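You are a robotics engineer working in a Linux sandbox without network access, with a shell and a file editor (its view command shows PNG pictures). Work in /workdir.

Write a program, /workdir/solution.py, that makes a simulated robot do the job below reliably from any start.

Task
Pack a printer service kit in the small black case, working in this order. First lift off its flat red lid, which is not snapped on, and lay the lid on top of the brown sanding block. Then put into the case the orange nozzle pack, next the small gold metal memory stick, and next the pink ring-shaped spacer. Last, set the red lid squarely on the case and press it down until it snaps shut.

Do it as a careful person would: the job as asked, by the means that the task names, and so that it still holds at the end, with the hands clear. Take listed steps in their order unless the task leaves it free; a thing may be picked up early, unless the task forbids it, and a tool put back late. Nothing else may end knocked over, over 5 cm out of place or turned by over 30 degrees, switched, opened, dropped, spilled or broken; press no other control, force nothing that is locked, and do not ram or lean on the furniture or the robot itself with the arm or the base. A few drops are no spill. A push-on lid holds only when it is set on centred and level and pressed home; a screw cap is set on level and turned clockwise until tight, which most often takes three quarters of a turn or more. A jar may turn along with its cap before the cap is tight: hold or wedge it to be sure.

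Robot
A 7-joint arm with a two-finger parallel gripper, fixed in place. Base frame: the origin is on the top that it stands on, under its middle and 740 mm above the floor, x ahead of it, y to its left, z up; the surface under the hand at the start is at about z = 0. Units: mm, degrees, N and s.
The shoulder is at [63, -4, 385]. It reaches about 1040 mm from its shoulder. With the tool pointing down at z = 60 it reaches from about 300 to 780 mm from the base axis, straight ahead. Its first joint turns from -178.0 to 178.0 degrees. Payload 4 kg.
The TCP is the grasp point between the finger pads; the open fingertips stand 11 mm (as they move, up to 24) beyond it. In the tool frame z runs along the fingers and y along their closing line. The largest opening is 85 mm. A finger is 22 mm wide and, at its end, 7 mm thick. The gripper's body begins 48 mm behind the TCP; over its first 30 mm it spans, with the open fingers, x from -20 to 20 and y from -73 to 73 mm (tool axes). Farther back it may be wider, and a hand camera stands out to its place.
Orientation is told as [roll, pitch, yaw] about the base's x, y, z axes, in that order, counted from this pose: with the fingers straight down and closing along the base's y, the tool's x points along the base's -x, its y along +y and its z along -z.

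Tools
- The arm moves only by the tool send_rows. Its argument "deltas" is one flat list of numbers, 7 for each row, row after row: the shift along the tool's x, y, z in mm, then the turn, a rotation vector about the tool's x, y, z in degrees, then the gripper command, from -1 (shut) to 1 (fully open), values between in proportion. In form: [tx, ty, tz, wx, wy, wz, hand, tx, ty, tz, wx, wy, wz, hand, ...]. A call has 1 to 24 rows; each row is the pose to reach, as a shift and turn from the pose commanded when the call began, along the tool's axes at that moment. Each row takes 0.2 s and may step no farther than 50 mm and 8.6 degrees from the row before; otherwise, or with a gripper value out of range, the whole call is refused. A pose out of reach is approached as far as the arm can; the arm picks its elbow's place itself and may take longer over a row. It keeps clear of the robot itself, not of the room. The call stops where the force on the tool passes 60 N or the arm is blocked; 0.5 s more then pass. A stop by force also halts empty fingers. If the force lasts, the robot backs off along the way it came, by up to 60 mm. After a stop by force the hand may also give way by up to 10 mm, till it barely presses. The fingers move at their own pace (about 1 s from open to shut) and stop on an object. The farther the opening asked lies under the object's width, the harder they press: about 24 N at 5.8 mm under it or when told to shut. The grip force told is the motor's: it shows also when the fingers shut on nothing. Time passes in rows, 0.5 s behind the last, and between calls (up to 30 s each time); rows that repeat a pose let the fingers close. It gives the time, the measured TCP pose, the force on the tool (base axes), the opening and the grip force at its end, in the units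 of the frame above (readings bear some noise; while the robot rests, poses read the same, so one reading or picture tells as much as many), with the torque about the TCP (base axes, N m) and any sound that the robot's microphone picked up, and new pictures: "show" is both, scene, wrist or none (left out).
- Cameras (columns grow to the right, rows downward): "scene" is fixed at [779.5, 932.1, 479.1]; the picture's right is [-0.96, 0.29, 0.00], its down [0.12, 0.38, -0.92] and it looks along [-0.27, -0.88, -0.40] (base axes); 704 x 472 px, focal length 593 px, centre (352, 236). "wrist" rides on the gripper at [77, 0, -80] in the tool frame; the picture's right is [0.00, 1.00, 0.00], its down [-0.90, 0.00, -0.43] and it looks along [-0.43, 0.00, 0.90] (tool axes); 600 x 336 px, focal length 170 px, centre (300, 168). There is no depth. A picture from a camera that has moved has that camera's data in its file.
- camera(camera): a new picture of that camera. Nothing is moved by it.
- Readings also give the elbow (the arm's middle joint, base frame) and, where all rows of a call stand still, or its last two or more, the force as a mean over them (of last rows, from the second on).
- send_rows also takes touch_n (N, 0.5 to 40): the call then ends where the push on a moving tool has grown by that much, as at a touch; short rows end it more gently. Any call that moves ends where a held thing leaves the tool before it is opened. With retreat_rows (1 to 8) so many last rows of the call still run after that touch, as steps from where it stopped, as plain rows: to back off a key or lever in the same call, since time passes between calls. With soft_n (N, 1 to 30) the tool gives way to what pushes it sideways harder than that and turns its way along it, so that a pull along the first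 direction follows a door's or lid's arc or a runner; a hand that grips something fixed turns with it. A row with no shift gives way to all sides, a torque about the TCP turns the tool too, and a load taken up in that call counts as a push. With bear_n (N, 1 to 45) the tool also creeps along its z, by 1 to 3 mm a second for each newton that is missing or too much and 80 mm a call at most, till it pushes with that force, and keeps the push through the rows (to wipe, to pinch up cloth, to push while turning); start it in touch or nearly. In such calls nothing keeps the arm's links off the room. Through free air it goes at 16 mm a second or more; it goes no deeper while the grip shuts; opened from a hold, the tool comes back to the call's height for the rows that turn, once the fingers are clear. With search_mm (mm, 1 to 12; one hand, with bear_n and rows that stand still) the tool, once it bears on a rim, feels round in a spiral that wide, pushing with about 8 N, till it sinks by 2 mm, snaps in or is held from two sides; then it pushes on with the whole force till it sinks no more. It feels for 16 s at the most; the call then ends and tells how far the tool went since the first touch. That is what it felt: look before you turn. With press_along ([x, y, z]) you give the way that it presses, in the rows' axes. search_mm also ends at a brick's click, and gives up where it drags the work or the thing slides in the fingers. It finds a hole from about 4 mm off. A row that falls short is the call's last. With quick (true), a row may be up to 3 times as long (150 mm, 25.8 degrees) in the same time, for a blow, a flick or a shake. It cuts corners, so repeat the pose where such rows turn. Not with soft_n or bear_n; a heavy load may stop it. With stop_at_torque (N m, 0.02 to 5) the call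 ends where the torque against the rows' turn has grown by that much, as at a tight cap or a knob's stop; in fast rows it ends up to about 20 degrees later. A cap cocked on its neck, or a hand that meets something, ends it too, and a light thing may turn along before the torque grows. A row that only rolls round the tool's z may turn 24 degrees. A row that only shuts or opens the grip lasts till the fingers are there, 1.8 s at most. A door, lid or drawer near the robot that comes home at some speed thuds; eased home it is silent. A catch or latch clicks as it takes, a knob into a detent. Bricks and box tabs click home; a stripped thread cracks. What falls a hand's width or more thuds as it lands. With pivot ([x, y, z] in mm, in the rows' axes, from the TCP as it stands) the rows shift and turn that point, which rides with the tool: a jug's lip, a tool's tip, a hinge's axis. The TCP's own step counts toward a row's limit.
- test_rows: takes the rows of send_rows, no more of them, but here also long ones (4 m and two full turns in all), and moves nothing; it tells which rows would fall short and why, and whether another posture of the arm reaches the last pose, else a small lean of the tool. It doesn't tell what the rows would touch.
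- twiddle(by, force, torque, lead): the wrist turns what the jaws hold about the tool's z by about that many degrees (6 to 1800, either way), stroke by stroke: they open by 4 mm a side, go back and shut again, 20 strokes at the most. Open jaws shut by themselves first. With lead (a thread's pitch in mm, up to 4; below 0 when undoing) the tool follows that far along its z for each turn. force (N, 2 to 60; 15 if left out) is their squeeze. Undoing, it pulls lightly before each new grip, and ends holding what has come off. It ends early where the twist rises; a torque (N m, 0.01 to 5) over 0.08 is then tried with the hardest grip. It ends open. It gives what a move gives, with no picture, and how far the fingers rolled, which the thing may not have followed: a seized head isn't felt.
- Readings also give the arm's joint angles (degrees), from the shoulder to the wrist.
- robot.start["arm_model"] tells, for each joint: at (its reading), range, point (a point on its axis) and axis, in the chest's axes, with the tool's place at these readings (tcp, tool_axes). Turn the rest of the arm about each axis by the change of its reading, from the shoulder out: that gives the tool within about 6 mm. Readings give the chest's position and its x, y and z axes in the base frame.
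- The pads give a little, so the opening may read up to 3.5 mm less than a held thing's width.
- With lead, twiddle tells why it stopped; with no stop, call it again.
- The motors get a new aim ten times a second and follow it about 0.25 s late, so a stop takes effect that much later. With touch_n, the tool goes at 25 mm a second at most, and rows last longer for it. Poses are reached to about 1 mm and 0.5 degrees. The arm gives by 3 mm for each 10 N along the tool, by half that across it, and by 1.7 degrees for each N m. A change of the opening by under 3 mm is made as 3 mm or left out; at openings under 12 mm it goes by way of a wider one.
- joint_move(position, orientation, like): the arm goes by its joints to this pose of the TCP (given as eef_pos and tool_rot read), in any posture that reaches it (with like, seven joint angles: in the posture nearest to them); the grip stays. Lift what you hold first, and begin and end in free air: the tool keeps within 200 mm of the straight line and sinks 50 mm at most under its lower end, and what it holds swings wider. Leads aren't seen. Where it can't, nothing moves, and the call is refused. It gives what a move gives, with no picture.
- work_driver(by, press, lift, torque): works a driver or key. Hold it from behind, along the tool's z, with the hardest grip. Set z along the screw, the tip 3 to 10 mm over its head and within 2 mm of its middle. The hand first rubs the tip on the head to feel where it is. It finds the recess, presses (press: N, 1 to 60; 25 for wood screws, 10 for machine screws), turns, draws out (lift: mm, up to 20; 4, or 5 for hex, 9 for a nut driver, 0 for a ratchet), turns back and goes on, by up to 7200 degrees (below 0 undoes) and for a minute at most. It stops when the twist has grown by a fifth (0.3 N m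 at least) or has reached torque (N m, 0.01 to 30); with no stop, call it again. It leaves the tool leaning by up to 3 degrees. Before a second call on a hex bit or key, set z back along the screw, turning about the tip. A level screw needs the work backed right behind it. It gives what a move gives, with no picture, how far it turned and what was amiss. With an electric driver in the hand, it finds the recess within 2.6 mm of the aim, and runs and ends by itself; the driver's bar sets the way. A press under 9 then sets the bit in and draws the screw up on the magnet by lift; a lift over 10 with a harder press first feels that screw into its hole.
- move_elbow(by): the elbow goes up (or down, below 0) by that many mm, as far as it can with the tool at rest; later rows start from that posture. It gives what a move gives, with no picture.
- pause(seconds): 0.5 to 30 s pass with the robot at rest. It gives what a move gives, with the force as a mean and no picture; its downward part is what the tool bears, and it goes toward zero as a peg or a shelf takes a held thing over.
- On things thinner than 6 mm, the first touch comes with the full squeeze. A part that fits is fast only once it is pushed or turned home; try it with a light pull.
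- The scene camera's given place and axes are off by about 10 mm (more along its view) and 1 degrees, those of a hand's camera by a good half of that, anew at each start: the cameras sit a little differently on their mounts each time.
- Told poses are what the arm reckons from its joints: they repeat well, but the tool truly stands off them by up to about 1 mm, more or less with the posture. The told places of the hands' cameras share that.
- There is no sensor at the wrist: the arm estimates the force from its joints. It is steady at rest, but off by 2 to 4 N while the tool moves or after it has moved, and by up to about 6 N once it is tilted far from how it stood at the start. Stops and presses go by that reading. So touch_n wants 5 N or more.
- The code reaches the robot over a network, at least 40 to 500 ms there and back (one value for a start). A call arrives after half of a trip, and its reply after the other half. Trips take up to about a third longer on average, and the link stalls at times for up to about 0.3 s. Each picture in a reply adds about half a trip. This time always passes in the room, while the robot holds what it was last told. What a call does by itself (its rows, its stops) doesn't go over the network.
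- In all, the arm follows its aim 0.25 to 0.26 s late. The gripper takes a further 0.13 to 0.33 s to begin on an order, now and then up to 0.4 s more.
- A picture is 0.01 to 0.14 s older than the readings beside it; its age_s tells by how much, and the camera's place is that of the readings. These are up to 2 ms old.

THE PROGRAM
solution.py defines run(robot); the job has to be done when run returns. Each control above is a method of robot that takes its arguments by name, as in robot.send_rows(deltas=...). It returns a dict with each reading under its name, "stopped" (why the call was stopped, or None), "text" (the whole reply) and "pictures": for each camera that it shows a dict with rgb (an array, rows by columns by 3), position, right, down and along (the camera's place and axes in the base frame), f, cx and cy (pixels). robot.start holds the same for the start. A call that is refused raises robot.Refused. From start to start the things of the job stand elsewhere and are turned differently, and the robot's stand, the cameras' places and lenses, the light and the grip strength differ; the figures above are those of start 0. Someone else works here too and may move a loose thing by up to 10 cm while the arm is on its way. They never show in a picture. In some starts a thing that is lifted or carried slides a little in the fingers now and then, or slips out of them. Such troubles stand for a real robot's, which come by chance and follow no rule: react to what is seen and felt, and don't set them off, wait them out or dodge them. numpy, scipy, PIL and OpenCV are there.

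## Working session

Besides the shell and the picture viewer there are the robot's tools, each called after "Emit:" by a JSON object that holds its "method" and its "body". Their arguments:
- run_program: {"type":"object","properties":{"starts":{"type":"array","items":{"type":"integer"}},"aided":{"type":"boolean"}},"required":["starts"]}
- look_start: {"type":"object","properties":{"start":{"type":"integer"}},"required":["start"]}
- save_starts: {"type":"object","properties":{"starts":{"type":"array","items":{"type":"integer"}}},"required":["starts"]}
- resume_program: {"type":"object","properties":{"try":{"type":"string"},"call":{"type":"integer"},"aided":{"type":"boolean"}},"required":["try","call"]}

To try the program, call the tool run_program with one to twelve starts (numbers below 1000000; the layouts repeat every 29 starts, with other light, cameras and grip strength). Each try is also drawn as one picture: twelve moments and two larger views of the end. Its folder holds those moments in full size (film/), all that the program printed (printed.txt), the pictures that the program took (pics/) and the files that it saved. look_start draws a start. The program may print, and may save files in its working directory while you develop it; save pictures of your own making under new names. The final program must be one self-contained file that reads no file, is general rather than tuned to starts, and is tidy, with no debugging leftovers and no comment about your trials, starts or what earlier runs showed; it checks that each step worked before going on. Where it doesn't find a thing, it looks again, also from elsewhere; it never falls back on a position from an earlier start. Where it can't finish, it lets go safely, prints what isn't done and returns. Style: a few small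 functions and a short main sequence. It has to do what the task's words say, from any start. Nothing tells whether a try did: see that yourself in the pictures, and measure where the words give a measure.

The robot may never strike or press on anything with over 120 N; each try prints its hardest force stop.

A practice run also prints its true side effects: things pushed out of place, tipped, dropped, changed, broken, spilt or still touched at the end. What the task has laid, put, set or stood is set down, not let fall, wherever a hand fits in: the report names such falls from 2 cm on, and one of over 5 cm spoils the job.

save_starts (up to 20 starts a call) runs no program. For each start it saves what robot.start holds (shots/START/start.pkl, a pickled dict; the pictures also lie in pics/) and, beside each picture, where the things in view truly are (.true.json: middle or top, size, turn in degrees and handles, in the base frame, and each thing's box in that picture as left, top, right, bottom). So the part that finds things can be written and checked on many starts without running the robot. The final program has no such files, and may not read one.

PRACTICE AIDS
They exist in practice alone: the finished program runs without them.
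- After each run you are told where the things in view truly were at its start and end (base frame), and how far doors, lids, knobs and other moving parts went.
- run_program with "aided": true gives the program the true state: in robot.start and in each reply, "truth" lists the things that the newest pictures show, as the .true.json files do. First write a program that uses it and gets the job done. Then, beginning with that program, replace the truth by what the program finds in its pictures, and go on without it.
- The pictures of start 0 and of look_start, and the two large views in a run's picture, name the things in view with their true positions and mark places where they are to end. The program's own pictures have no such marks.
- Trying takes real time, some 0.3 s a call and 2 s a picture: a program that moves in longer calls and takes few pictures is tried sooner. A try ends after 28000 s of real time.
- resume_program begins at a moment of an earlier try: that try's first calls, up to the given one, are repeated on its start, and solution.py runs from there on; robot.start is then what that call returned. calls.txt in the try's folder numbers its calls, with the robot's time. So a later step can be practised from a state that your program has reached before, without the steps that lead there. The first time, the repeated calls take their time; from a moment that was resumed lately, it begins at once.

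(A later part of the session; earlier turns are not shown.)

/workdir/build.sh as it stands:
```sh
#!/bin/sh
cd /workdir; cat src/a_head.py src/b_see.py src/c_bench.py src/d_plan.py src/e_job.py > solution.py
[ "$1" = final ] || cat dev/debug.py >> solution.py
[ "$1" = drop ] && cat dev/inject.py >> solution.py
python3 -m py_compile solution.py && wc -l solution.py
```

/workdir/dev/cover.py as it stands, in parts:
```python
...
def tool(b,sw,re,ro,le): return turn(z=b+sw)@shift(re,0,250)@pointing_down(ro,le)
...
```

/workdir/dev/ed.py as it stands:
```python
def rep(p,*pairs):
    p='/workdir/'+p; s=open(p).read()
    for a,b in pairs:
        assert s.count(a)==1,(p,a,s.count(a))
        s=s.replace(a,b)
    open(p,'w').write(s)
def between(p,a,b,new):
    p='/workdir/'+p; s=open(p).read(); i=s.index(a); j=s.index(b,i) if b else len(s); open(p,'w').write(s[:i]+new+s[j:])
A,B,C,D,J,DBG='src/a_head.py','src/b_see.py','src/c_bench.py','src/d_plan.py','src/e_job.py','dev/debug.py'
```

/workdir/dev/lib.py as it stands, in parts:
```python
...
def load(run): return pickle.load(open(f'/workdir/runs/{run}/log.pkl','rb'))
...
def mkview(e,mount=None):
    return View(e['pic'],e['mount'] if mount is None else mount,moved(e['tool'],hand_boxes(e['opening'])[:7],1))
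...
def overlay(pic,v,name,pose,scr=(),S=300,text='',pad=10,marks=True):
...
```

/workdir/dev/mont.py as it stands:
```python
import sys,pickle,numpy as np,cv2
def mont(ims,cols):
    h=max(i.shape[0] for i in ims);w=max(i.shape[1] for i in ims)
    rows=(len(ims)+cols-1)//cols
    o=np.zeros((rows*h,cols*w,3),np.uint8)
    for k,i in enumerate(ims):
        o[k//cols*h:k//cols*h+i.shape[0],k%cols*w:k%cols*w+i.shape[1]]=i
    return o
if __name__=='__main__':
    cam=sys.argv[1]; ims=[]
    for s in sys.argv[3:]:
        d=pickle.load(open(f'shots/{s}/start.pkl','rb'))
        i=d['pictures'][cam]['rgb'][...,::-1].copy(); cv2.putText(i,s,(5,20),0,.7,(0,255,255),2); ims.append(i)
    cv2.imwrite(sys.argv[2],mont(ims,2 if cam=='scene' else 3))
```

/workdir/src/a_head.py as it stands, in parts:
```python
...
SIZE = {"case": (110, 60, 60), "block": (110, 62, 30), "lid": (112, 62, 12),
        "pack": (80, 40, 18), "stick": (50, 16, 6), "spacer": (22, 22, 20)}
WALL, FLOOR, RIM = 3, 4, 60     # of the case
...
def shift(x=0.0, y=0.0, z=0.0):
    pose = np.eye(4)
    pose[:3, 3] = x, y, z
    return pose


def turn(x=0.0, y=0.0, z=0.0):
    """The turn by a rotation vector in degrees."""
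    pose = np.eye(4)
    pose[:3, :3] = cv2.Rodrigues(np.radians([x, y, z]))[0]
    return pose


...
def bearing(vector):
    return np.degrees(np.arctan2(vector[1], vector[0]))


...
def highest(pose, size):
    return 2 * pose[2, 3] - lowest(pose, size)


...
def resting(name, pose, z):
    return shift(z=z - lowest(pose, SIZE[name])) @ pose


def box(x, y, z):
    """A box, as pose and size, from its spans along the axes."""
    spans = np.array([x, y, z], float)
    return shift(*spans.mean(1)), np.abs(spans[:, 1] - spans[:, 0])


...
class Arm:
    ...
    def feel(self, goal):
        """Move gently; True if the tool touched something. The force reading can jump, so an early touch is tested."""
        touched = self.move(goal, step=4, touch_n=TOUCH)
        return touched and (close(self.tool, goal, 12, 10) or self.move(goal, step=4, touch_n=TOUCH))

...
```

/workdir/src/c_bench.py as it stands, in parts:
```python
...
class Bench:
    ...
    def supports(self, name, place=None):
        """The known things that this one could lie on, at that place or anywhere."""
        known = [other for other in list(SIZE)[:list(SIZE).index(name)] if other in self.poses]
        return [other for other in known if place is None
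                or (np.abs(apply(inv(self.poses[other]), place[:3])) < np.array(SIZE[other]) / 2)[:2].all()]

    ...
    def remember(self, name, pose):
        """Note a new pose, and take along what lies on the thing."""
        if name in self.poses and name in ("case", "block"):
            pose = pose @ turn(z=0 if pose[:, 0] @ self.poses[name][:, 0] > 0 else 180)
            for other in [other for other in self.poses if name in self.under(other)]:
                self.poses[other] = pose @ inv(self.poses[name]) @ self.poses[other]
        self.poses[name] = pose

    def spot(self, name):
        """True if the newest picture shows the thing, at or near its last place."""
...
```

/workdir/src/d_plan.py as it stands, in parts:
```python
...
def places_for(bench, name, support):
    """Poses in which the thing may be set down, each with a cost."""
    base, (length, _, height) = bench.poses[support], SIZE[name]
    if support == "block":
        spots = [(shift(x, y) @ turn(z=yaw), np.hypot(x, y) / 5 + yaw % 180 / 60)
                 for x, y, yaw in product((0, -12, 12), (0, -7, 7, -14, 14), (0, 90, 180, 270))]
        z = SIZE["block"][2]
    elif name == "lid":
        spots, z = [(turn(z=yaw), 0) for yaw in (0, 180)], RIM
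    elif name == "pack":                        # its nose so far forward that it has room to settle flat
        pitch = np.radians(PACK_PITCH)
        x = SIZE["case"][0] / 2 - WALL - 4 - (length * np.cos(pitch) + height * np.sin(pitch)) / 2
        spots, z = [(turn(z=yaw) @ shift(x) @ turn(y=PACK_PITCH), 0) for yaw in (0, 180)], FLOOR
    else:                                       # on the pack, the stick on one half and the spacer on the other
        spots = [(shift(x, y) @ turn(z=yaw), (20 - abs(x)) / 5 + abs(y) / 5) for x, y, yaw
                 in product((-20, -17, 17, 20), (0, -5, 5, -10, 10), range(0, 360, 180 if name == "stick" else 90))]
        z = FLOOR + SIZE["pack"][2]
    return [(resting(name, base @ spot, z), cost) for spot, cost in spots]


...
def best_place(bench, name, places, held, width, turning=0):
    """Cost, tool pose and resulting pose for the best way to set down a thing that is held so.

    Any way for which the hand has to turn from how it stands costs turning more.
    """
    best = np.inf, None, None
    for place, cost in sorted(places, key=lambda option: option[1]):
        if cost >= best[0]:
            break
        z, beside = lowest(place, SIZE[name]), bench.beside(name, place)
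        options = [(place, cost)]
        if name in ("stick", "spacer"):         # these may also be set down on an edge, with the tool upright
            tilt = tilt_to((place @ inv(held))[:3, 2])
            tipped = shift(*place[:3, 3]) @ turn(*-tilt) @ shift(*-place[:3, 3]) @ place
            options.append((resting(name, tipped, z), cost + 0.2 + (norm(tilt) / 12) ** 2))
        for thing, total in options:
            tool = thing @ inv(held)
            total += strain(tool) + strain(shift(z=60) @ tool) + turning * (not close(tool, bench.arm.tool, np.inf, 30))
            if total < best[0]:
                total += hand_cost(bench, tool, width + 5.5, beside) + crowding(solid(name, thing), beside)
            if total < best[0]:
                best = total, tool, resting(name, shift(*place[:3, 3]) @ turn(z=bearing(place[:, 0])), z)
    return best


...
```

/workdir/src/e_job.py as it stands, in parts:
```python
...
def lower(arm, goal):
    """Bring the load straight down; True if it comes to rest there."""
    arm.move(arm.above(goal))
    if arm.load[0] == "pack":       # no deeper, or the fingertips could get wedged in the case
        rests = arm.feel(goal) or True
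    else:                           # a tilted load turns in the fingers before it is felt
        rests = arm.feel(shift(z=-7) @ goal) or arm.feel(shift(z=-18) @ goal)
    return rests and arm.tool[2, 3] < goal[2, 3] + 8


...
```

```bash
cd /workdir/dev && cp -r ../src ../old/src_026 && python3 - <<'E'
from ed import *
rep(A,('''def box(x, y, z):''','''def lying_flat(name, pose, z):
    return resting(name, shift(*pose[:3, 3]) @ turn(z=bearing(pose[:, 0])), z)


def box(x, y, z):'''))
rep(C,('''        self.poses[name] = pose

    def spot''','''        if name == "pack" and "case" in self.supports(name, pose[:, 3]) and highest(pose, SIZE[name]) < 40:
            pose = lying_flat(name, pose, FLOOR)        # its sides are too dark in there for a fit to tell the tilt
        self.poses[name] = pose

    def spot'''))
rep(D,('''best = total, tool, resting(name, shift(*place[:3, 3]) @ turn(z=bearing(place[:, 0])), z)''','''best = total, tool, lying_flat(name, place, z)'''),
('''        z = FLOOR + SIZE["pack"][2]
    return [(resting(name, base @ spot, z), cost) for spot, cost in spots]''',
'''        z = FLOOR + SIZE["pack"][2]
        return [(resting(name, base @ spot, z + extra), cost + 2 * extra) for spot, cost in spots for extra in (0, 6, 12)]
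    return [(resting(name, base @ spot, z), cost) for spot, cost in spots]'''))
rep(J,('''    if arm.load[0] == "pack":       # no deeper, or the fingertips could get wedged in the case
        rests = arm.feel(goal) or True
    else:                           # a tilted load turns in the fingers before it is felt
        rests = arm.feel(shift(z=-7) @ goal) or arm.feel(shift(z=-18) @ goal)
    return rests and arm.tool[2, 3] < goal[2, 3] + 8''',
'''    if arm.load[0] == "pack":       # no deeper, or the fingertips could get wedged in the case
        arm.feel(goal)
    elif not any(arm.feel(shift(z=-deeper) @ goal) for deeper in (7, 18)):      # a tilted load turns before it is felt
        return False
    return arm.tool[2, 3] < goal[2, 3] + 8'''))
E
cd .. && ./build.sh && time OMP_NUM_THREADS=1 python3 dev/plan_test.py 10 13 5 2>&1 | tail -20
```

```text
1166 solution.py
10 0+1|2+1|1+1|1+2|1+0 press 0 2s
13 1+0|6+2|1+2|1+1|0+1 press 0 1s
5 0+1|1+1|stick LAY 2+0 w50 l0>0 t0 j[  9  56 101][19 73 52]|1+2|1+0 press 0 2s
real	0m5.492s
user	0m5.275s
sys	0m0.088s
```

Emit:
{"method": "run_program", "body": {"starts": [126,129,101,102,103,104,105,106,107,108]}}

```text
start 126: the program ran to its end; ended at 324 s after 169 calls; force stops 0; side effects: none; picture: runs/027_start126/film.png
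truly, at the start (base frame, mm): fuse case lid middle [424.0, 225.0, 67.0], turned -134.0 degrees; sanding block middle [519.0, 73.0, 15.0], turned -79.0 degrees; nozzle pack middle [505.0, 411.0, 9.0], turned 3.0 degrees; fuse case middle [425.0, 225.0, 30.0], turned -134.0 degrees; metal memory stick middle [341.0, 424.0, 3.0], turned 150.0 degrees; pink printed spacer middle [406.0, 320.0, 10.0], turned -36.0 degrees; sponge middle [250.0, 150.0, 16.0]
truly, at the end (base frame, mm): fuse case lid middle [424.0, 227.0, 67.0], turned -135.0 degrees; sanding block middle [519.0, 73.0, 15.0], turned -79.0 degrees; fuse case middle [424.0, 227.0, 30.0], turned -134.0 degrees; sponge middle [250.0, 150.0, 16.0]; steel tweezers middle [434.0, -30.0, 4.0], turned 166.0 degrees; tweezer leaf middle [437.0, -36.0, 4.0], turned to -0.0 degrees (shut 0.0, open 4.0); pink printed cube middle [588.0, -38.0, 13.0], turned 116.0 degrees; grey printed bracket middle [490.0, -102.0, 18.0], turned -32.0 degrees; stuck first layer middle [750.0, 140.0, 9.0], turned 180.0 degrees; spare build plate middle [750.0, 140.0, 3.0], turned 180.0 degrees; blue printed gear middle [585.0, -100.0, 10.0], turned 79.0 degrees; wire brush middle [300.0, -118.0, 20.0], turned -179.0 degrees; green printed cube middle [710.0, -15.0, 13.0], turned -143.0 degrees; blue printed hook middle [651.0, -73.0, 8.0], turned -106.0 degrees; ruler middle [750.0, 35.0, 2.0], turned 180.0 degrees; cross screwdriver middle [480.0, -170.0, 15.0], turned -178.0 degrees
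truly, parts that move: tweezer leaf turns from 0 (shut) to 4 (open) degrees: -0 at the start, -0 to -0 on the way, -0 at the end
128 RETRY the fingers met something beside the pack
148 RETRY the pack has moved
175 REFUSED joint_move it found no way there; nothing moved [ 37.  34.   1. 123.  82.  15. -88.] [ 24.  32.   0. 124.  24.   1. -11.]
end 323 snapped True cpu 28

start 129: the program ran to its end; ended at 288 s after 162 calls; force stops 0; side effects: none; picture: runs/027_start129/film.png
truly, at the start (base frame, mm): fuse case lid middle [398.0, 232.0, 67.0], turned -61.0 degrees; sanding block middle [432.0, 93.0, 15.0], turned -139.0 degrees; nozzle pack middle [731.0, 426.0, 9.0], turned 152.0 degrees; fuse case middle [397.0, 232.0, 30.0], turned -61.0 degrees; metal memory stick middle [252.0, 233.0, 3.0], turned -23.0 degrees; pink printed spacer middle [573.0, 331.0, 10.0], turned -132.0 degrees; pink printed cube middle [588.0, -38.0, 13.0], turned 116.0 degrees; steel tweezers middle [434.0, -30.0, 4.0], turned 166.0 degrees; tweezer leaf middle [437.0, -36.0, 4.0], turned to -0.0 degrees (shut 0.0, open 4.0); grey printed bracket middle [490.0, -102.0, 18.0], turned -32.0 degrees; blue printed gear middle [585.0, -100.0, 10.0], turned 79.0 degrees; blue printed hook middle [651.0, -73.0, 8.0], turned -106.0 degrees; green printed cube middle [710.0, -15.0, 13.0], turned -143.0 degrees; ruler middle [750.0, 35.0, 2.0], turned 180.0 degrees; cross screwdriver middle [480.0, -170.0, 15.0], turned -178.0 degrees; stuck first layer middle [750.0, 140.0, 9.0], turned 180.0 degrees
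truly, at the end (base frame, mm): fuse case lid middle [398.0, 231.0, 67.0], turned -61.0 degrees; sanding block middle [432.0, 93.0, 15.0], turned -139.0 degrees; fuse case middle [398.0, 231.0, 30.0], turned -61.0 degrees; sponge middle [250.0, 150.0, 16.0]; tweezer leaf middle [437.0, -36.0, 4.0], turned to -0.0 degrees (shut 0.0, open 4.0); steel tweezers middle [434.0, -30.0, 4.0], turned 166.0 degrees; pink printed cube middle [588.0, -38.0, 13.0], turned 116.0 degrees; grey printed bracket middle [490.0, -102.0, 18.0], turned -32.0 degrees; stuck first layer middle [750.0, 140.0, 9.0], turned 180.0 degrees; wire brush middle [300.0, -118.0, 20.0], turned -179.0 degrees; spare build plate middle [750.0, 140.0, 3.0], turned 180.0 degrees; blue printed gear middle [585.0, -100.0, 10.0], turned 79.0 degrees; green printed cube middle [710.0, -15.0, 13.0], turned -143.0 degrees; blue printed hook middle [651.0, -73.0, 8.0], turned -106.0 degrees; ruler middle [750.0, 35.0, 2.0], turned 180.0 degrees; cross screwdriver middle [480.0, -170.0, 15.0], turned -178.0 degrees
truly, parts that move: tweezer leaf turns from 0 (shut) to 4 (open) degrees: -0 at the start, -0 to -0 on the way, -0 at the end
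119 RETRY the fingers missed the pack
136 RETRY the pack has moved
end 288 snapped True cpu 21

start 101: the program ran to its end; ended at 343 s after 166 calls; force stops 0; side effects: none; picture: runs/027_start101/film.png
truly, at the start (base frame, mm): fuse case lid middle [378.0, 184.0, 67.0], turned 159.0 degrees; sanding block middle [547.0, 140.0, 15.0], turned -89.0 degrees; nozzle pack middle [566.0, 395.0, 9.0], turned 103.0 degrees; fuse case middle [379.0, 184.0, 30.0], turned 159.0 degrees; metal memory stick middle [132.0, 309.0, 3.0], turned 81.0 degrees; pink printed spacer middle [424.0, 399.0, 10.0], turned -171.0 degrees; sponge middle [250.0, 200.0, 16.0]
truly, at the end (base frame, mm): fuse case lid middle [378.0, 183.0, 67.0], turned 159.0 degrees; sanding block middle [548.0, 140.0, 15.0], turned -89.0 degrees; fuse case middle [378.0, 183.0, 30.0], turned 159.0 degrees; sponge middle [250.0, 200.0, 16.0]; tweezer leaf middle [437.0, 14.0, 4.0], turned to -0.0 degrees (shut 0.0, open 4.0); steel tweezers middle [434.0, 20.0, 4.0], turned 166.0 degrees; grey printed bracket middle [490.0, -52.0, 18.0], turned -32.0 degrees; wire brush middle [300.0, -68.0, 20.0], turned -179.0 degrees; pink printed cube middle [588.0, 12.0, 13.0], turned 116.0 degrees; blue printed gear middle [585.0, -50.0, 10.0], turned 79.0 degrees; cross screwdriver middle [480.0, -120.0, 15.0], turned -178.0 degrees; blue printed hook middle [651.0, -23.0, 8.0], turned -106.0 degrees; pliers middle [259.0, -162.0, 8.0], turned 180.0 degrees; green printed cube middle [710.0, 35.0, 13.0], turned -143.0 degrees; microfibre cloth middle [23.0, 105.0, 3.0], its own corners [[174.0, 272.0, 3.0], [-142.0, 255.0, 4.0], [-128.0, -61.0, 3.0], [190.0, -46.0, 5.0]],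 100% lying open; stuck first layer middle [750.0, 190.0, 9.0], turned 180.0 degrees
truly, parts that move: tweezer leaf turns from 0 (shut) to 4 (open) degrees: -0 at the start, -0 to -0 on the way, -0 at the end
6 REFUSED joint_move it found no way there; nothing moved [ 82.  22.   0. 110.   2.  38. -10.] [ 83.  20.   0. 122.  18.  13. -27.]
11 REFUSED joint_move it found no way there; nothing moved [ 76.  20.  -8. 122.  28.  14. -36.] [ 82.  20.   0. 115.   0.  45.  -9.]
241 RETRY the fingers missed the spacer
257 RETRY the spacer has moved
end 343 snapped True cpu 26

start 102: the program ran to its end; ended at 280 s after 143 calls; force stops 0; side effects: none; picture: runs/027_start102/film.png
truly, at the start (base frame, mm): fuse case lid middle [449.0, 281.0, 67.0], turned 180.0 degrees; sanding block middle [528.0, 112.0, 15.0], turned -10.0 degrees; nozzle pack middle [447.0, 370.0, 9.0], turned -131.0 degrees; fuse case middle [449.0, 281.0, 30.0], turned -180.0 degrees; metal memory stick middle [345.0, 182.0, 3.0], turned -56.0 degrees; pink printed spacer middle [237.0, 388.0, 10.0], turned -34.0 degrees; sponge middle [250.0, 150.0, 16.0]
truly, at the end (base frame, mm): fuse case lid middle [449.0, 283.0, 66.0], turned -180.0 degrees; sanding block middle [529.0, 112.0, 15.0], turned -10.0 degrees; fuse case middle [449.0, 283.0, 30.0], turned -180.0 degrees; sponge middle [250.0, 150.0, 16.0]; steel tweezers middle [434.0, -30.0, 4.0], turned 166.0 degrees; tweezer leaf middle [437.0, -36.0, 4.0], turned to -0.0 degrees (shut 0.0, open 4.0); spare build plate middle [750.0, 140.0, 3.0], turned 180.0 degrees; pink printed cube middle [588.0, -38.0, 13.0], turned 116.0 degrees; grey printed bracket middle [490.0, -102.0, 18.0], turned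 -32.0 degrees; ruler middle [750.0, 35.0, 2.0], turned 180.0 degrees; green printed cube middle [710.0, -15.0, 13.0], turned -143.0 degrees; blue printed gear middle [585.0, -100.0, 10.0], turned 79.0 degrees; blue printed hook middle [651.0, -73.0, 8.0], turned -106.0 degrees
truly, parts that move: tweezer leaf turns from 0 (shut) to 4 (open) degrees: -0 at the start, -0 to -0 on the way, -0 at the end
end 280 snapped True cpu 22

start 103: the program ran to its end; ended at 298 s after 166 calls; force stops 0; side effects: none; picture: runs/027_start103/film.png
truly, at the start (base frame, mm): fuse case lid middle [449.0, 348.0, 67.0], turned 180.0 degrees; sanding block middle [376.0, 160.0, 15.0], turned 121.0 degrees; nozzle pack middle [576.0, 305.0, 9.0], turned 78.0 degrees; fuse case middle [449.0, 348.0, 30.0], turned -180.0 degrees; metal memory stick middle [237.0, 403.0, 3.0], turned -49.0 degrees; pink printed spacer middle [499.0, 521.0, 10.0], turned 46.0 degrees; steel tweezers middle [434.0, 20.0, 4.0], turned 166.0 degrees; grey printed bracket middle [490.0, -52.0, 18.0], turned -32.0 degrees; tweezer leaf middle [437.0, 14.0, 4.0], turned to -0.0 degrees (shut 0.0, open 4.0); pink printed cube middle [588.0, 12.0, 13.0], turned 116.0 degrees; cross screwdriver middle [480.0, -120.0, 15.0], turned -178.0 degrees; blue printed gear middle [585.0, -50.0, 10.0], turned 79.0 degrees; wire brush middle [300.0, -68.0, 20.0], turned -179.0 degrees; blue printed hook middle [651.0, -23.0, 8.0], turned -106.0 degrees; hex key middle [670.0, -115.0, 3.0], turned -175.0 degrees; green printed cube middle [710.0, 35.0, 13.0], turned -143.0 degrees
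truly, at the end (base frame, mm): fuse case lid middle [448.0, 350.0, 66.0], turned -180.0 degrees; sanding block middle [376.0, 160.0, 15.0], turned 121.0 degrees; fuse case middle [448.0, 350.0, 30.0], turned 179.0 degrees; sponge middle [250.0, 200.0, 16.0]; steel tweezers middle [434.0, 20.0, 4.0], turned 166.0 degrees; tweezer leaf middle [437.0, 14.0, 4.0], turned to -0.0 degrees (shut 0.0, open 4.0); spare build plate middle [750.0, 190.0, 3.0], turned 180.0 degrees; pink printed cube middle [588.0, 12.0, 13.0], turned 116.0 degrees; grey printed bracket middle [490.0, -52.0, 18.0], turned -32.0 degrees; ruler middle [750.0, 85.0, 2.0], turned 180.0 degrees
truly, parts that move: tweezer leaf turns from 0 (shut) to 4 (open) degrees: -0 at the start, -0 to -0 on the way, -0 at the end
126 RETRY the fingers missed the pack
145 RETRY the pack has moved
end 298 snapped True cpu 24

start 104: the program ran to its end; ended at 295 s after 169 calls; force stops 0; side effects: none; picture: runs/027_start104/film.png
truly, at the start (base frame, mm): fuse case lid middle [378.0, 235.0, 67.0], turned 43.0 degrees; sanding block middle [415.0, 87.0, 15.0], turned 95.0 degrees; nozzle pack middle [517.0, 104.0, 9.0], turned -169.0 degrees; fuse case middle [378.0, 235.0, 30.0], turned 43.0 degrees; metal memory stick middle [140.0, 326.0, 3.0], turned -94.0 degrees; pink printed spacer middle [152.0, 425.0, 10.0], turned 105.0 degrees; sponge middle [250.0, 150.0, 16.0]
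truly, at the end (base frame, mm): fuse case lid middle [378.0, 235.0, 67.0], turned 43.0 degrees; sanding block middle [415.0, 87.0, 15.0], turned 95.0 degrees; fuse case middle [377.0, 235.0, 30.0], turned 43.0 degrees; sponge middle [250.0, 150.0, 16.0]; tweezer leaf middle [437.0, -36.0, 4.0], turned to -0.0 degrees (shut 0.0, open 4.0); steel tweezers middle [434.0, -30.0, 4.0], turned 166.0 degrees; pink printed cube middle [588.0, -38.0, 13.0], turned 116.0 degrees; grey printed bracket middle [490.0, -102.0, 18.0], turned -32.0 degrees; wire brush middle [300.0, -118.0, 20.0], turned -179.0 degrees; spare build plate middle [750.0, 140.0, 3.0], turned 180.0 degrees; blue printed gear middle [585.0, -100.0, 10.0], turned 79.0 degrees; microfibre cloth middle [23.0, 55.0, 3.0], its own corners [[174.0, 222.0, 3.0], [-142.0, 205.0, 4.0], [-128.0, -111.0, 3.0], [190.0, -96.0, 5.0]], 100% lying open; green printed cube middle [710.0, -15.0, 13.0], turned -143.0 degrees; blue printed hook middle [651.0, -73.0, 8.0], turned -106.0 degrees
truly, parts that move: tweezer leaf turns from 0 (shut) to 4 (open) degrees: -0 at the start, -0 to -0 on the way, -0 at the end
49 confirm block [417.  87.  15.] False pic 11
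169 RETRY the fingers missed the stick
182 RETRY the stick has moved
end 295 snapped True cpu 22

start 105: the program ran to its end; ended at 263 s after 153 calls; force stops 0; side effects: none; picture: runs/027_start105/film.png
truly, at the start (base frame, mm): fuse case lid middle [500.0, 236.0, 67.0], turned 65.0 degrees; sanding block middle [381.0, 142.0, 15.0], turned 100.0 degrees; nozzle pack middle [645.0, 449.0, 9.0], turned -170.0 degrees; fuse case middle [500.0, 235.0, 30.0], turned 65.0 degrees; metal memory stick middle [482.0, 363.0, 3.0], turned 58.0 degrees; pink printed spacer middle [236.0, 243.0, 10.0], turned 23.0 degrees; pink printed cube middle [588.0, -38.0, 13.0], turned 116.0 degrees; grey printed bracket middle [490.0, -102.0, 18.0], turned -32.0 degrees; steel tweezers middle [434.0, -30.0, 4.0], turned 166.0 degrees; blue printed gear middle [585.0, -100.0, 10.0], turned 79.0 degrees; tweezer leaf middle [437.0, -36.0, 4.0], turned to -0.0 degrees (shut 0.0, open 4.0); blue printed hook middle [651.0, -73.0, 8.0], turned -106.0 degrees; cross screwdriver middle [480.0, -170.0, 15.0], turned -178.0 degrees; green printed cube middle [710.0, -15.0, 13.0], turned -143.0 degrees; orange filament spool middle [610.0, -380.0, 453.0], turned -140.0 degrees; white printed spacer middle [698.0, -116.0, 10.0], turned 42.0 degrees
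truly, at the end (base frame, mm): fuse case lid middle [501.0, 236.0, 67.0], turned 65.0 degrees; sanding block middle [381.0, 142.0, 15.0], turned 100.0 degrees; fuse case middle [501.0, 236.0, 30.0], turned 65.0 degrees; sponge middle [250.0, 150.0, 16.0]; stuck first layer middle [750.0, 140.0, 9.0], turned 180.0 degrees; spare build plate middle [750.0, 140.0, 3.0], turned 180.0 degrees; steel tweezers middle [434.0, -30.0, 4.0], turned 166.0 degrees; tweezer leaf middle [437.0, -36.0, 4.0], turned to -0.0 degrees (shut 0.0, open 4.0); pink printed cube middle [588.0, -38.0, 13.0], turned 116.0 degrees; ruler middle [750.0, 35.0, 2.0], turned 180.0 degrees; green printed cube middle [710.0, -15.0, 13.0], turned -143.0 degrees; grey printed bracket middle [490.0, -102.0, 18.0], turned -32.0 degrees; blue printed hook middle [651.0, -73.0, 8.0], turned -106.0 degrees; blue printed gear middle [585.0, -100.0, 10.0], turned 79.0 degrees; orange printed gear middle [765.0, -50.0, 10.0], turned 180.0 degrees; white printed spacer middle [698.0, -116.0, 10.0], turned 42.0 degrees
truly, parts that move: tweezer leaf turns from 0 (shut) to 4 (open) degrees: -0 at the start, -0 to -0 on the way, -0 at the end
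end 263 snapped True cpu 18

start 106: the program ran to its end; ended at 276 s after 154 calls; force stops 0; side effects: none; picture: runs/027_start106/film.png
truly, at the start (base frame, mm): fuse case lid middle [376.0, 202.0, 67.0], turned 90.0 degrees; sanding block middle [516.0, 289.0, 15.0], turned -50.0 degrees; nozzle pack middle [875.0, 335.0, 9.0], turned -173.0 degrees; fuse case middle [376.0, 201.0, 30.0], turned 90.0 degrees; metal memory stick middle [378.0, 453.0, 3.0], turned 28.0 degrees; pink printed spacer middle [437.0, 389.0, 10.0], turned -158.0 degrees; sponge middle [250.0, 200.0, 16.0]
truly, at the end (base frame, mm): fuse case lid middle [376.0, 201.0, 67.0], turned 90.0 degrees; sanding block middle [517.0, 290.0, 15.0], turned -50.0 degrees; fuse case middle [375.0, 201.0, 30.0], turned 90.0 degrees; sponge middle [250.0, 200.0, 16.0]; tweezer leaf middle [437.0, 14.0, 4.0], turned to -0.0 degrees (shut 0.0, open 4.0); steel tweezers middle [434.0, 20.0, 4.0], turned 166.0 degrees; grey printed bracket middle [490.0, -52.0, 18.0], turned -32.0 degrees; wire brush middle [300.0, -68.0, 20.0], turned -179.0 degrees; pink printed cube middle [588.0, 12.0, 13.0], turned 116.0 degrees; blue printed gear middle [585.0, -50.0, 10.0], turned 79.0 degrees; cross screwdriver middle [480.0, -120.0, 15.0], turned -178.0 degrees; blue printed hook middle [651.0, -23.0, 8.0], turned -106.0 degrees; microfibre cloth middle [23.0, 105.0, 3.0], its own corners [[174.0, 272.0, 3.0], [-142.0, 255.0, 4.0], [-128.0, -61.0, 3.0], [190.0, -46.0, 5.0]], 100% lying open; green printed cube middle [710.0, 35.0, 13.0], turned -143.0 degrees; pliers middle [259.0, -162.0, 8.0], turned 180.0 degrees; stuck first layer middle [750.0, 190.0, 9.0], turned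 180.0 degrees
truly, parts that move: tweezer leaf turns from 0 (shut) to 4 (open) degrees: -0 at the start, -0 to -0 on the way, -0 at the end
end 276 snapped True cpu 25

start 107: the program ran to its end; ended at 245 s after 142 calls; force stops 0; side effects: none; picture: runs/027_start107/film.png
truly, at the start (base frame, mm): fuse case lid middle [465.0, 214.0, 67.0], turned 9.0 degrees; sanding block middle [472.0, 125.0, 15.0], turned 0.0 degrees; nozzle pack middle [443.0, 355.0, 9.0], turned -144.0 degrees; fuse case middle [465.0, 214.0, 30.0], turned 9.0 degrees; metal memory stick middle [253.0, 450.0, 3.0], turned 138.0 degrees; pink printed spacer middle [332.0, 305.0, 10.0], turned -180.0 degrees; pink printed cube middle [538.0, -38.0, 13.0], turned 116.0 degrees; steel tweezers middle [384.0, -30.0, 4.0], turned 166.0 degrees; tweezer leaf middle [387.0, -36.0, 4.0], turned to -0.0 degrees (shut 0.0, open 4.0); green printed cube middle [660.0, -15.0, 13.0], turned -143.0 degrees; blue printed gear middle [535.0, -100.0, 10.0], turned 79.0 degrees; grey printed bracket middle [440.0, -102.0, 18.0], turned -32.0 degrees; blue printed hook middle [601.0, -73.0, 8.0], turned -106.0 degrees; ruler middle [700.0, 35.0, 2.0], turned 180.0 degrees; stuck first layer middle [700.0, 140.0, 9.0], turned 180.0 degrees; spare build plate middle [700.0, 140.0, 3.0], turned 180.0 degrees
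truly, at the end (base frame, mm): fuse case lid middle [466.0, 215.0, 66.0], turned 9.0 degrees; sanding block middle [472.0, 125.0, 15.0], turned 0.0 degrees; fuse case middle [466.0, 215.0, 30.0], turned 9.0 degrees; stuck first layer middle [700.0, 140.0, 9.0], turned 180.0 degrees; spare build plate middle [700.0, 140.0, 3.0], turned 180.0 degrees; pink printed cube middle [538.0, -38.0, 13.0], turned 116.0 degrees; steel tweezers middle [384.0, -30.0, 4.0], turned 166.0 degrees; tweezer leaf middle [387.0, -36.0, 4.0], turned to -0.0 degrees (shut 0.0, open 4.0); sponge middle [200.0, 150.0, 16.0]; green printed cube middle [660.0, -15.0, 13.0], turned -143.0 degrees; ruler middle [700.0, 35.0, 2.0], turned 180.0 degrees; grey printed bracket middle [440.0, -102.0, 18.0], turned -32.0 degrees; blue printed hook middle [601.0, -73.0, 8.0], turned -106.0 degrees; blue printed gear middle [535.0, -100.0, 10.0], turned 79.0 degrees; orange printed gear middle [715.0, -50.0, 10.0], turned 180.0 degrees; white printed spacer middle [648.0, -116.0, 10.0], turned 42.0 degrees
truly, parts that move: tweezer leaf turns from 0 (shut) to 4 (open) degrees: -0 at the start, -0 to -0 on the way, -0 at the end
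end 245 snapped True cpu 15

start 108: the program ran to its end; ended at 283 s after 142 calls; force stops 0; side effects: none; picture: runs/027_start108/film.png
truly, at the start (base frame, mm): fuse case lid middle [449.0, 361.0, 67.0], turned 180.0 degrees; sanding block middle [466.0, 179.0, 15.0], turned 112.0 degrees; nozzle pack middle [746.0, 490.0, 9.0], turned -111.0 degrees; fuse case middle [450.0, 361.0, 30.0], turned 180.0 degrees; metal memory stick middle [333.0, 313.0, 3.0], turned -159.0 degrees; pink printed spacer middle [310.0, 382.0, 10.0], turned 93.0 degrees; grey printed bracket middle [490.0, -52.0, 18.0], turned -32.0 degrees; steel tweezers middle [434.0, 20.0, 4.0], turned 166.0 degrees; tweezer leaf middle [437.0, 14.0, 4.0], turned to -0.0 degrees (shut 0.0, open 4.0); pink printed cube middle [588.0, 12.0, 13.0], turned 116.0 degrees; cross screwdriver middle [480.0, -120.0, 15.0], turned -178.0 degrees; blue printed gear middle [585.0, -50.0, 10.0], turned 79.0 degrees; insulating tape middle [280.0, -270.0, 430.0], turned 180.0 degrees; masking tape middle [390.0, -330.0, 433.0], turned 180.0 degrees; orange filament spool middle [610.0, -330.0, 453.0], turned -140.0 degrees; blue printed hook middle [651.0, -23.0, 8.0], turned -106.0 degrees
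truly, at the end (base frame, mm): fuse case lid middle [452.0, 362.0, 66.0], turned 180.0 degrees; sanding block middle [466.0, 179.0, 15.0], turned 112.0 degrees; fuse case middle [452.0, 362.0, 30.0], turned -180.0 degrees; sponge middle [250.0, 200.0, 16.0]; stuck first layer middle [750.0, 190.0, 9.0], turned 180.0 degrees; steel tweezers middle [434.0, 20.0, 4.0], turned 166.0 degrees; spare build plate middle [750.0, 190.0, 3.0], turned 180.0 degrees; tweezer leaf middle [437.0, 14.0, 4.0], turned to -0.0 degrees (shut 0.0, open 4.0); pink printed cube middle [588.0, 12.0, 13.0], turned 116.0 degrees; grey printed bracket middle [490.0, -52.0, 18.0], turned -32.0 degrees; ruler middle [750.0, 85.0, 2.0], turned 180.0 degrees; green printed cube middle [710.0, 35.0, 13.0], turned -143.0 degrees
truly, parts that move: tweezer leaf turns from 0 (shut) to 4 (open) degrees: -0 at the start, -0 to -0 on the way, -0 at the end
end 282 snapped True cpu 17
```

View /workdir/runs/027_start126/film.png

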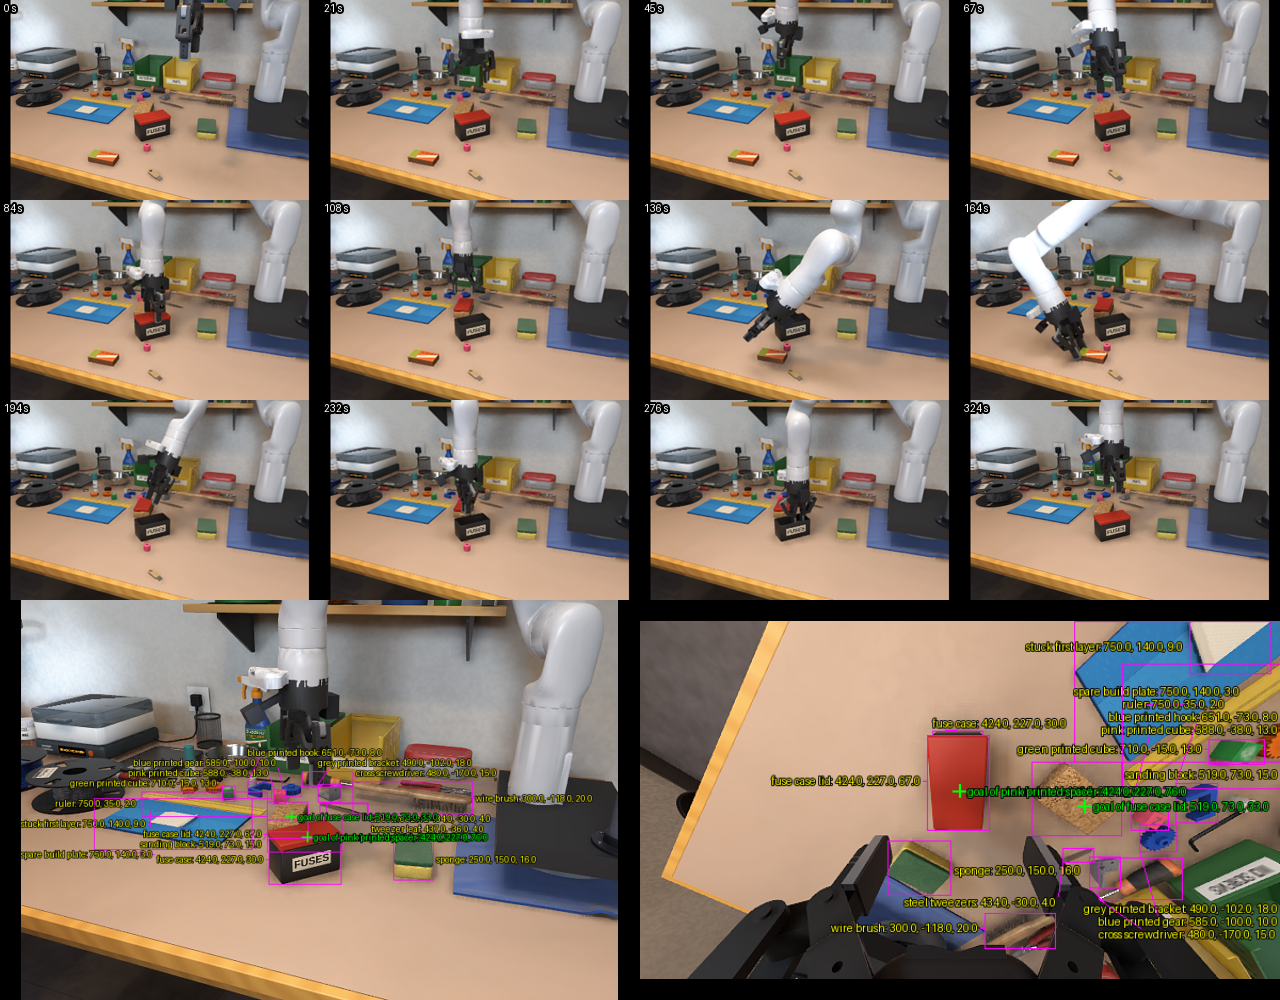

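```bash
cd /workdir && cat > dev/contents.py <<'E'
"""montage of the last wrist picture of the open case (contents) and of the lid on the block, per run"""
import sys; sys.path.insert(0,'/workdir/dev')
from lib import *
ims=[]
for d in sorted(glob.glob(f'/workdir/runs/{sys.argv[1]}_*')):
    run=os.path.basename(d); L=load(run)
    ks=[k for k,e in enumerate(L) if all(n in e['poses'] for n in SIZE) and e['poses']['spacer'][2,3]>13 and not e['load'] and norm((e['poses']['lid']-e['poses']['case'])[:2,3])>30]
    if not ks: print(run,'none'); continue
    e=L[ks[0]]; ims.append(overlay(e['pic'],mkview(e),'case',e['poses']['case'],S=300,text=run,marks=False))
cv2.imwrite('/tmp/o.png',mont(ims,5))
E
OMP_NUM_THREADS=1 python3 dev/contents.py 027
```

```text
(no output)
```

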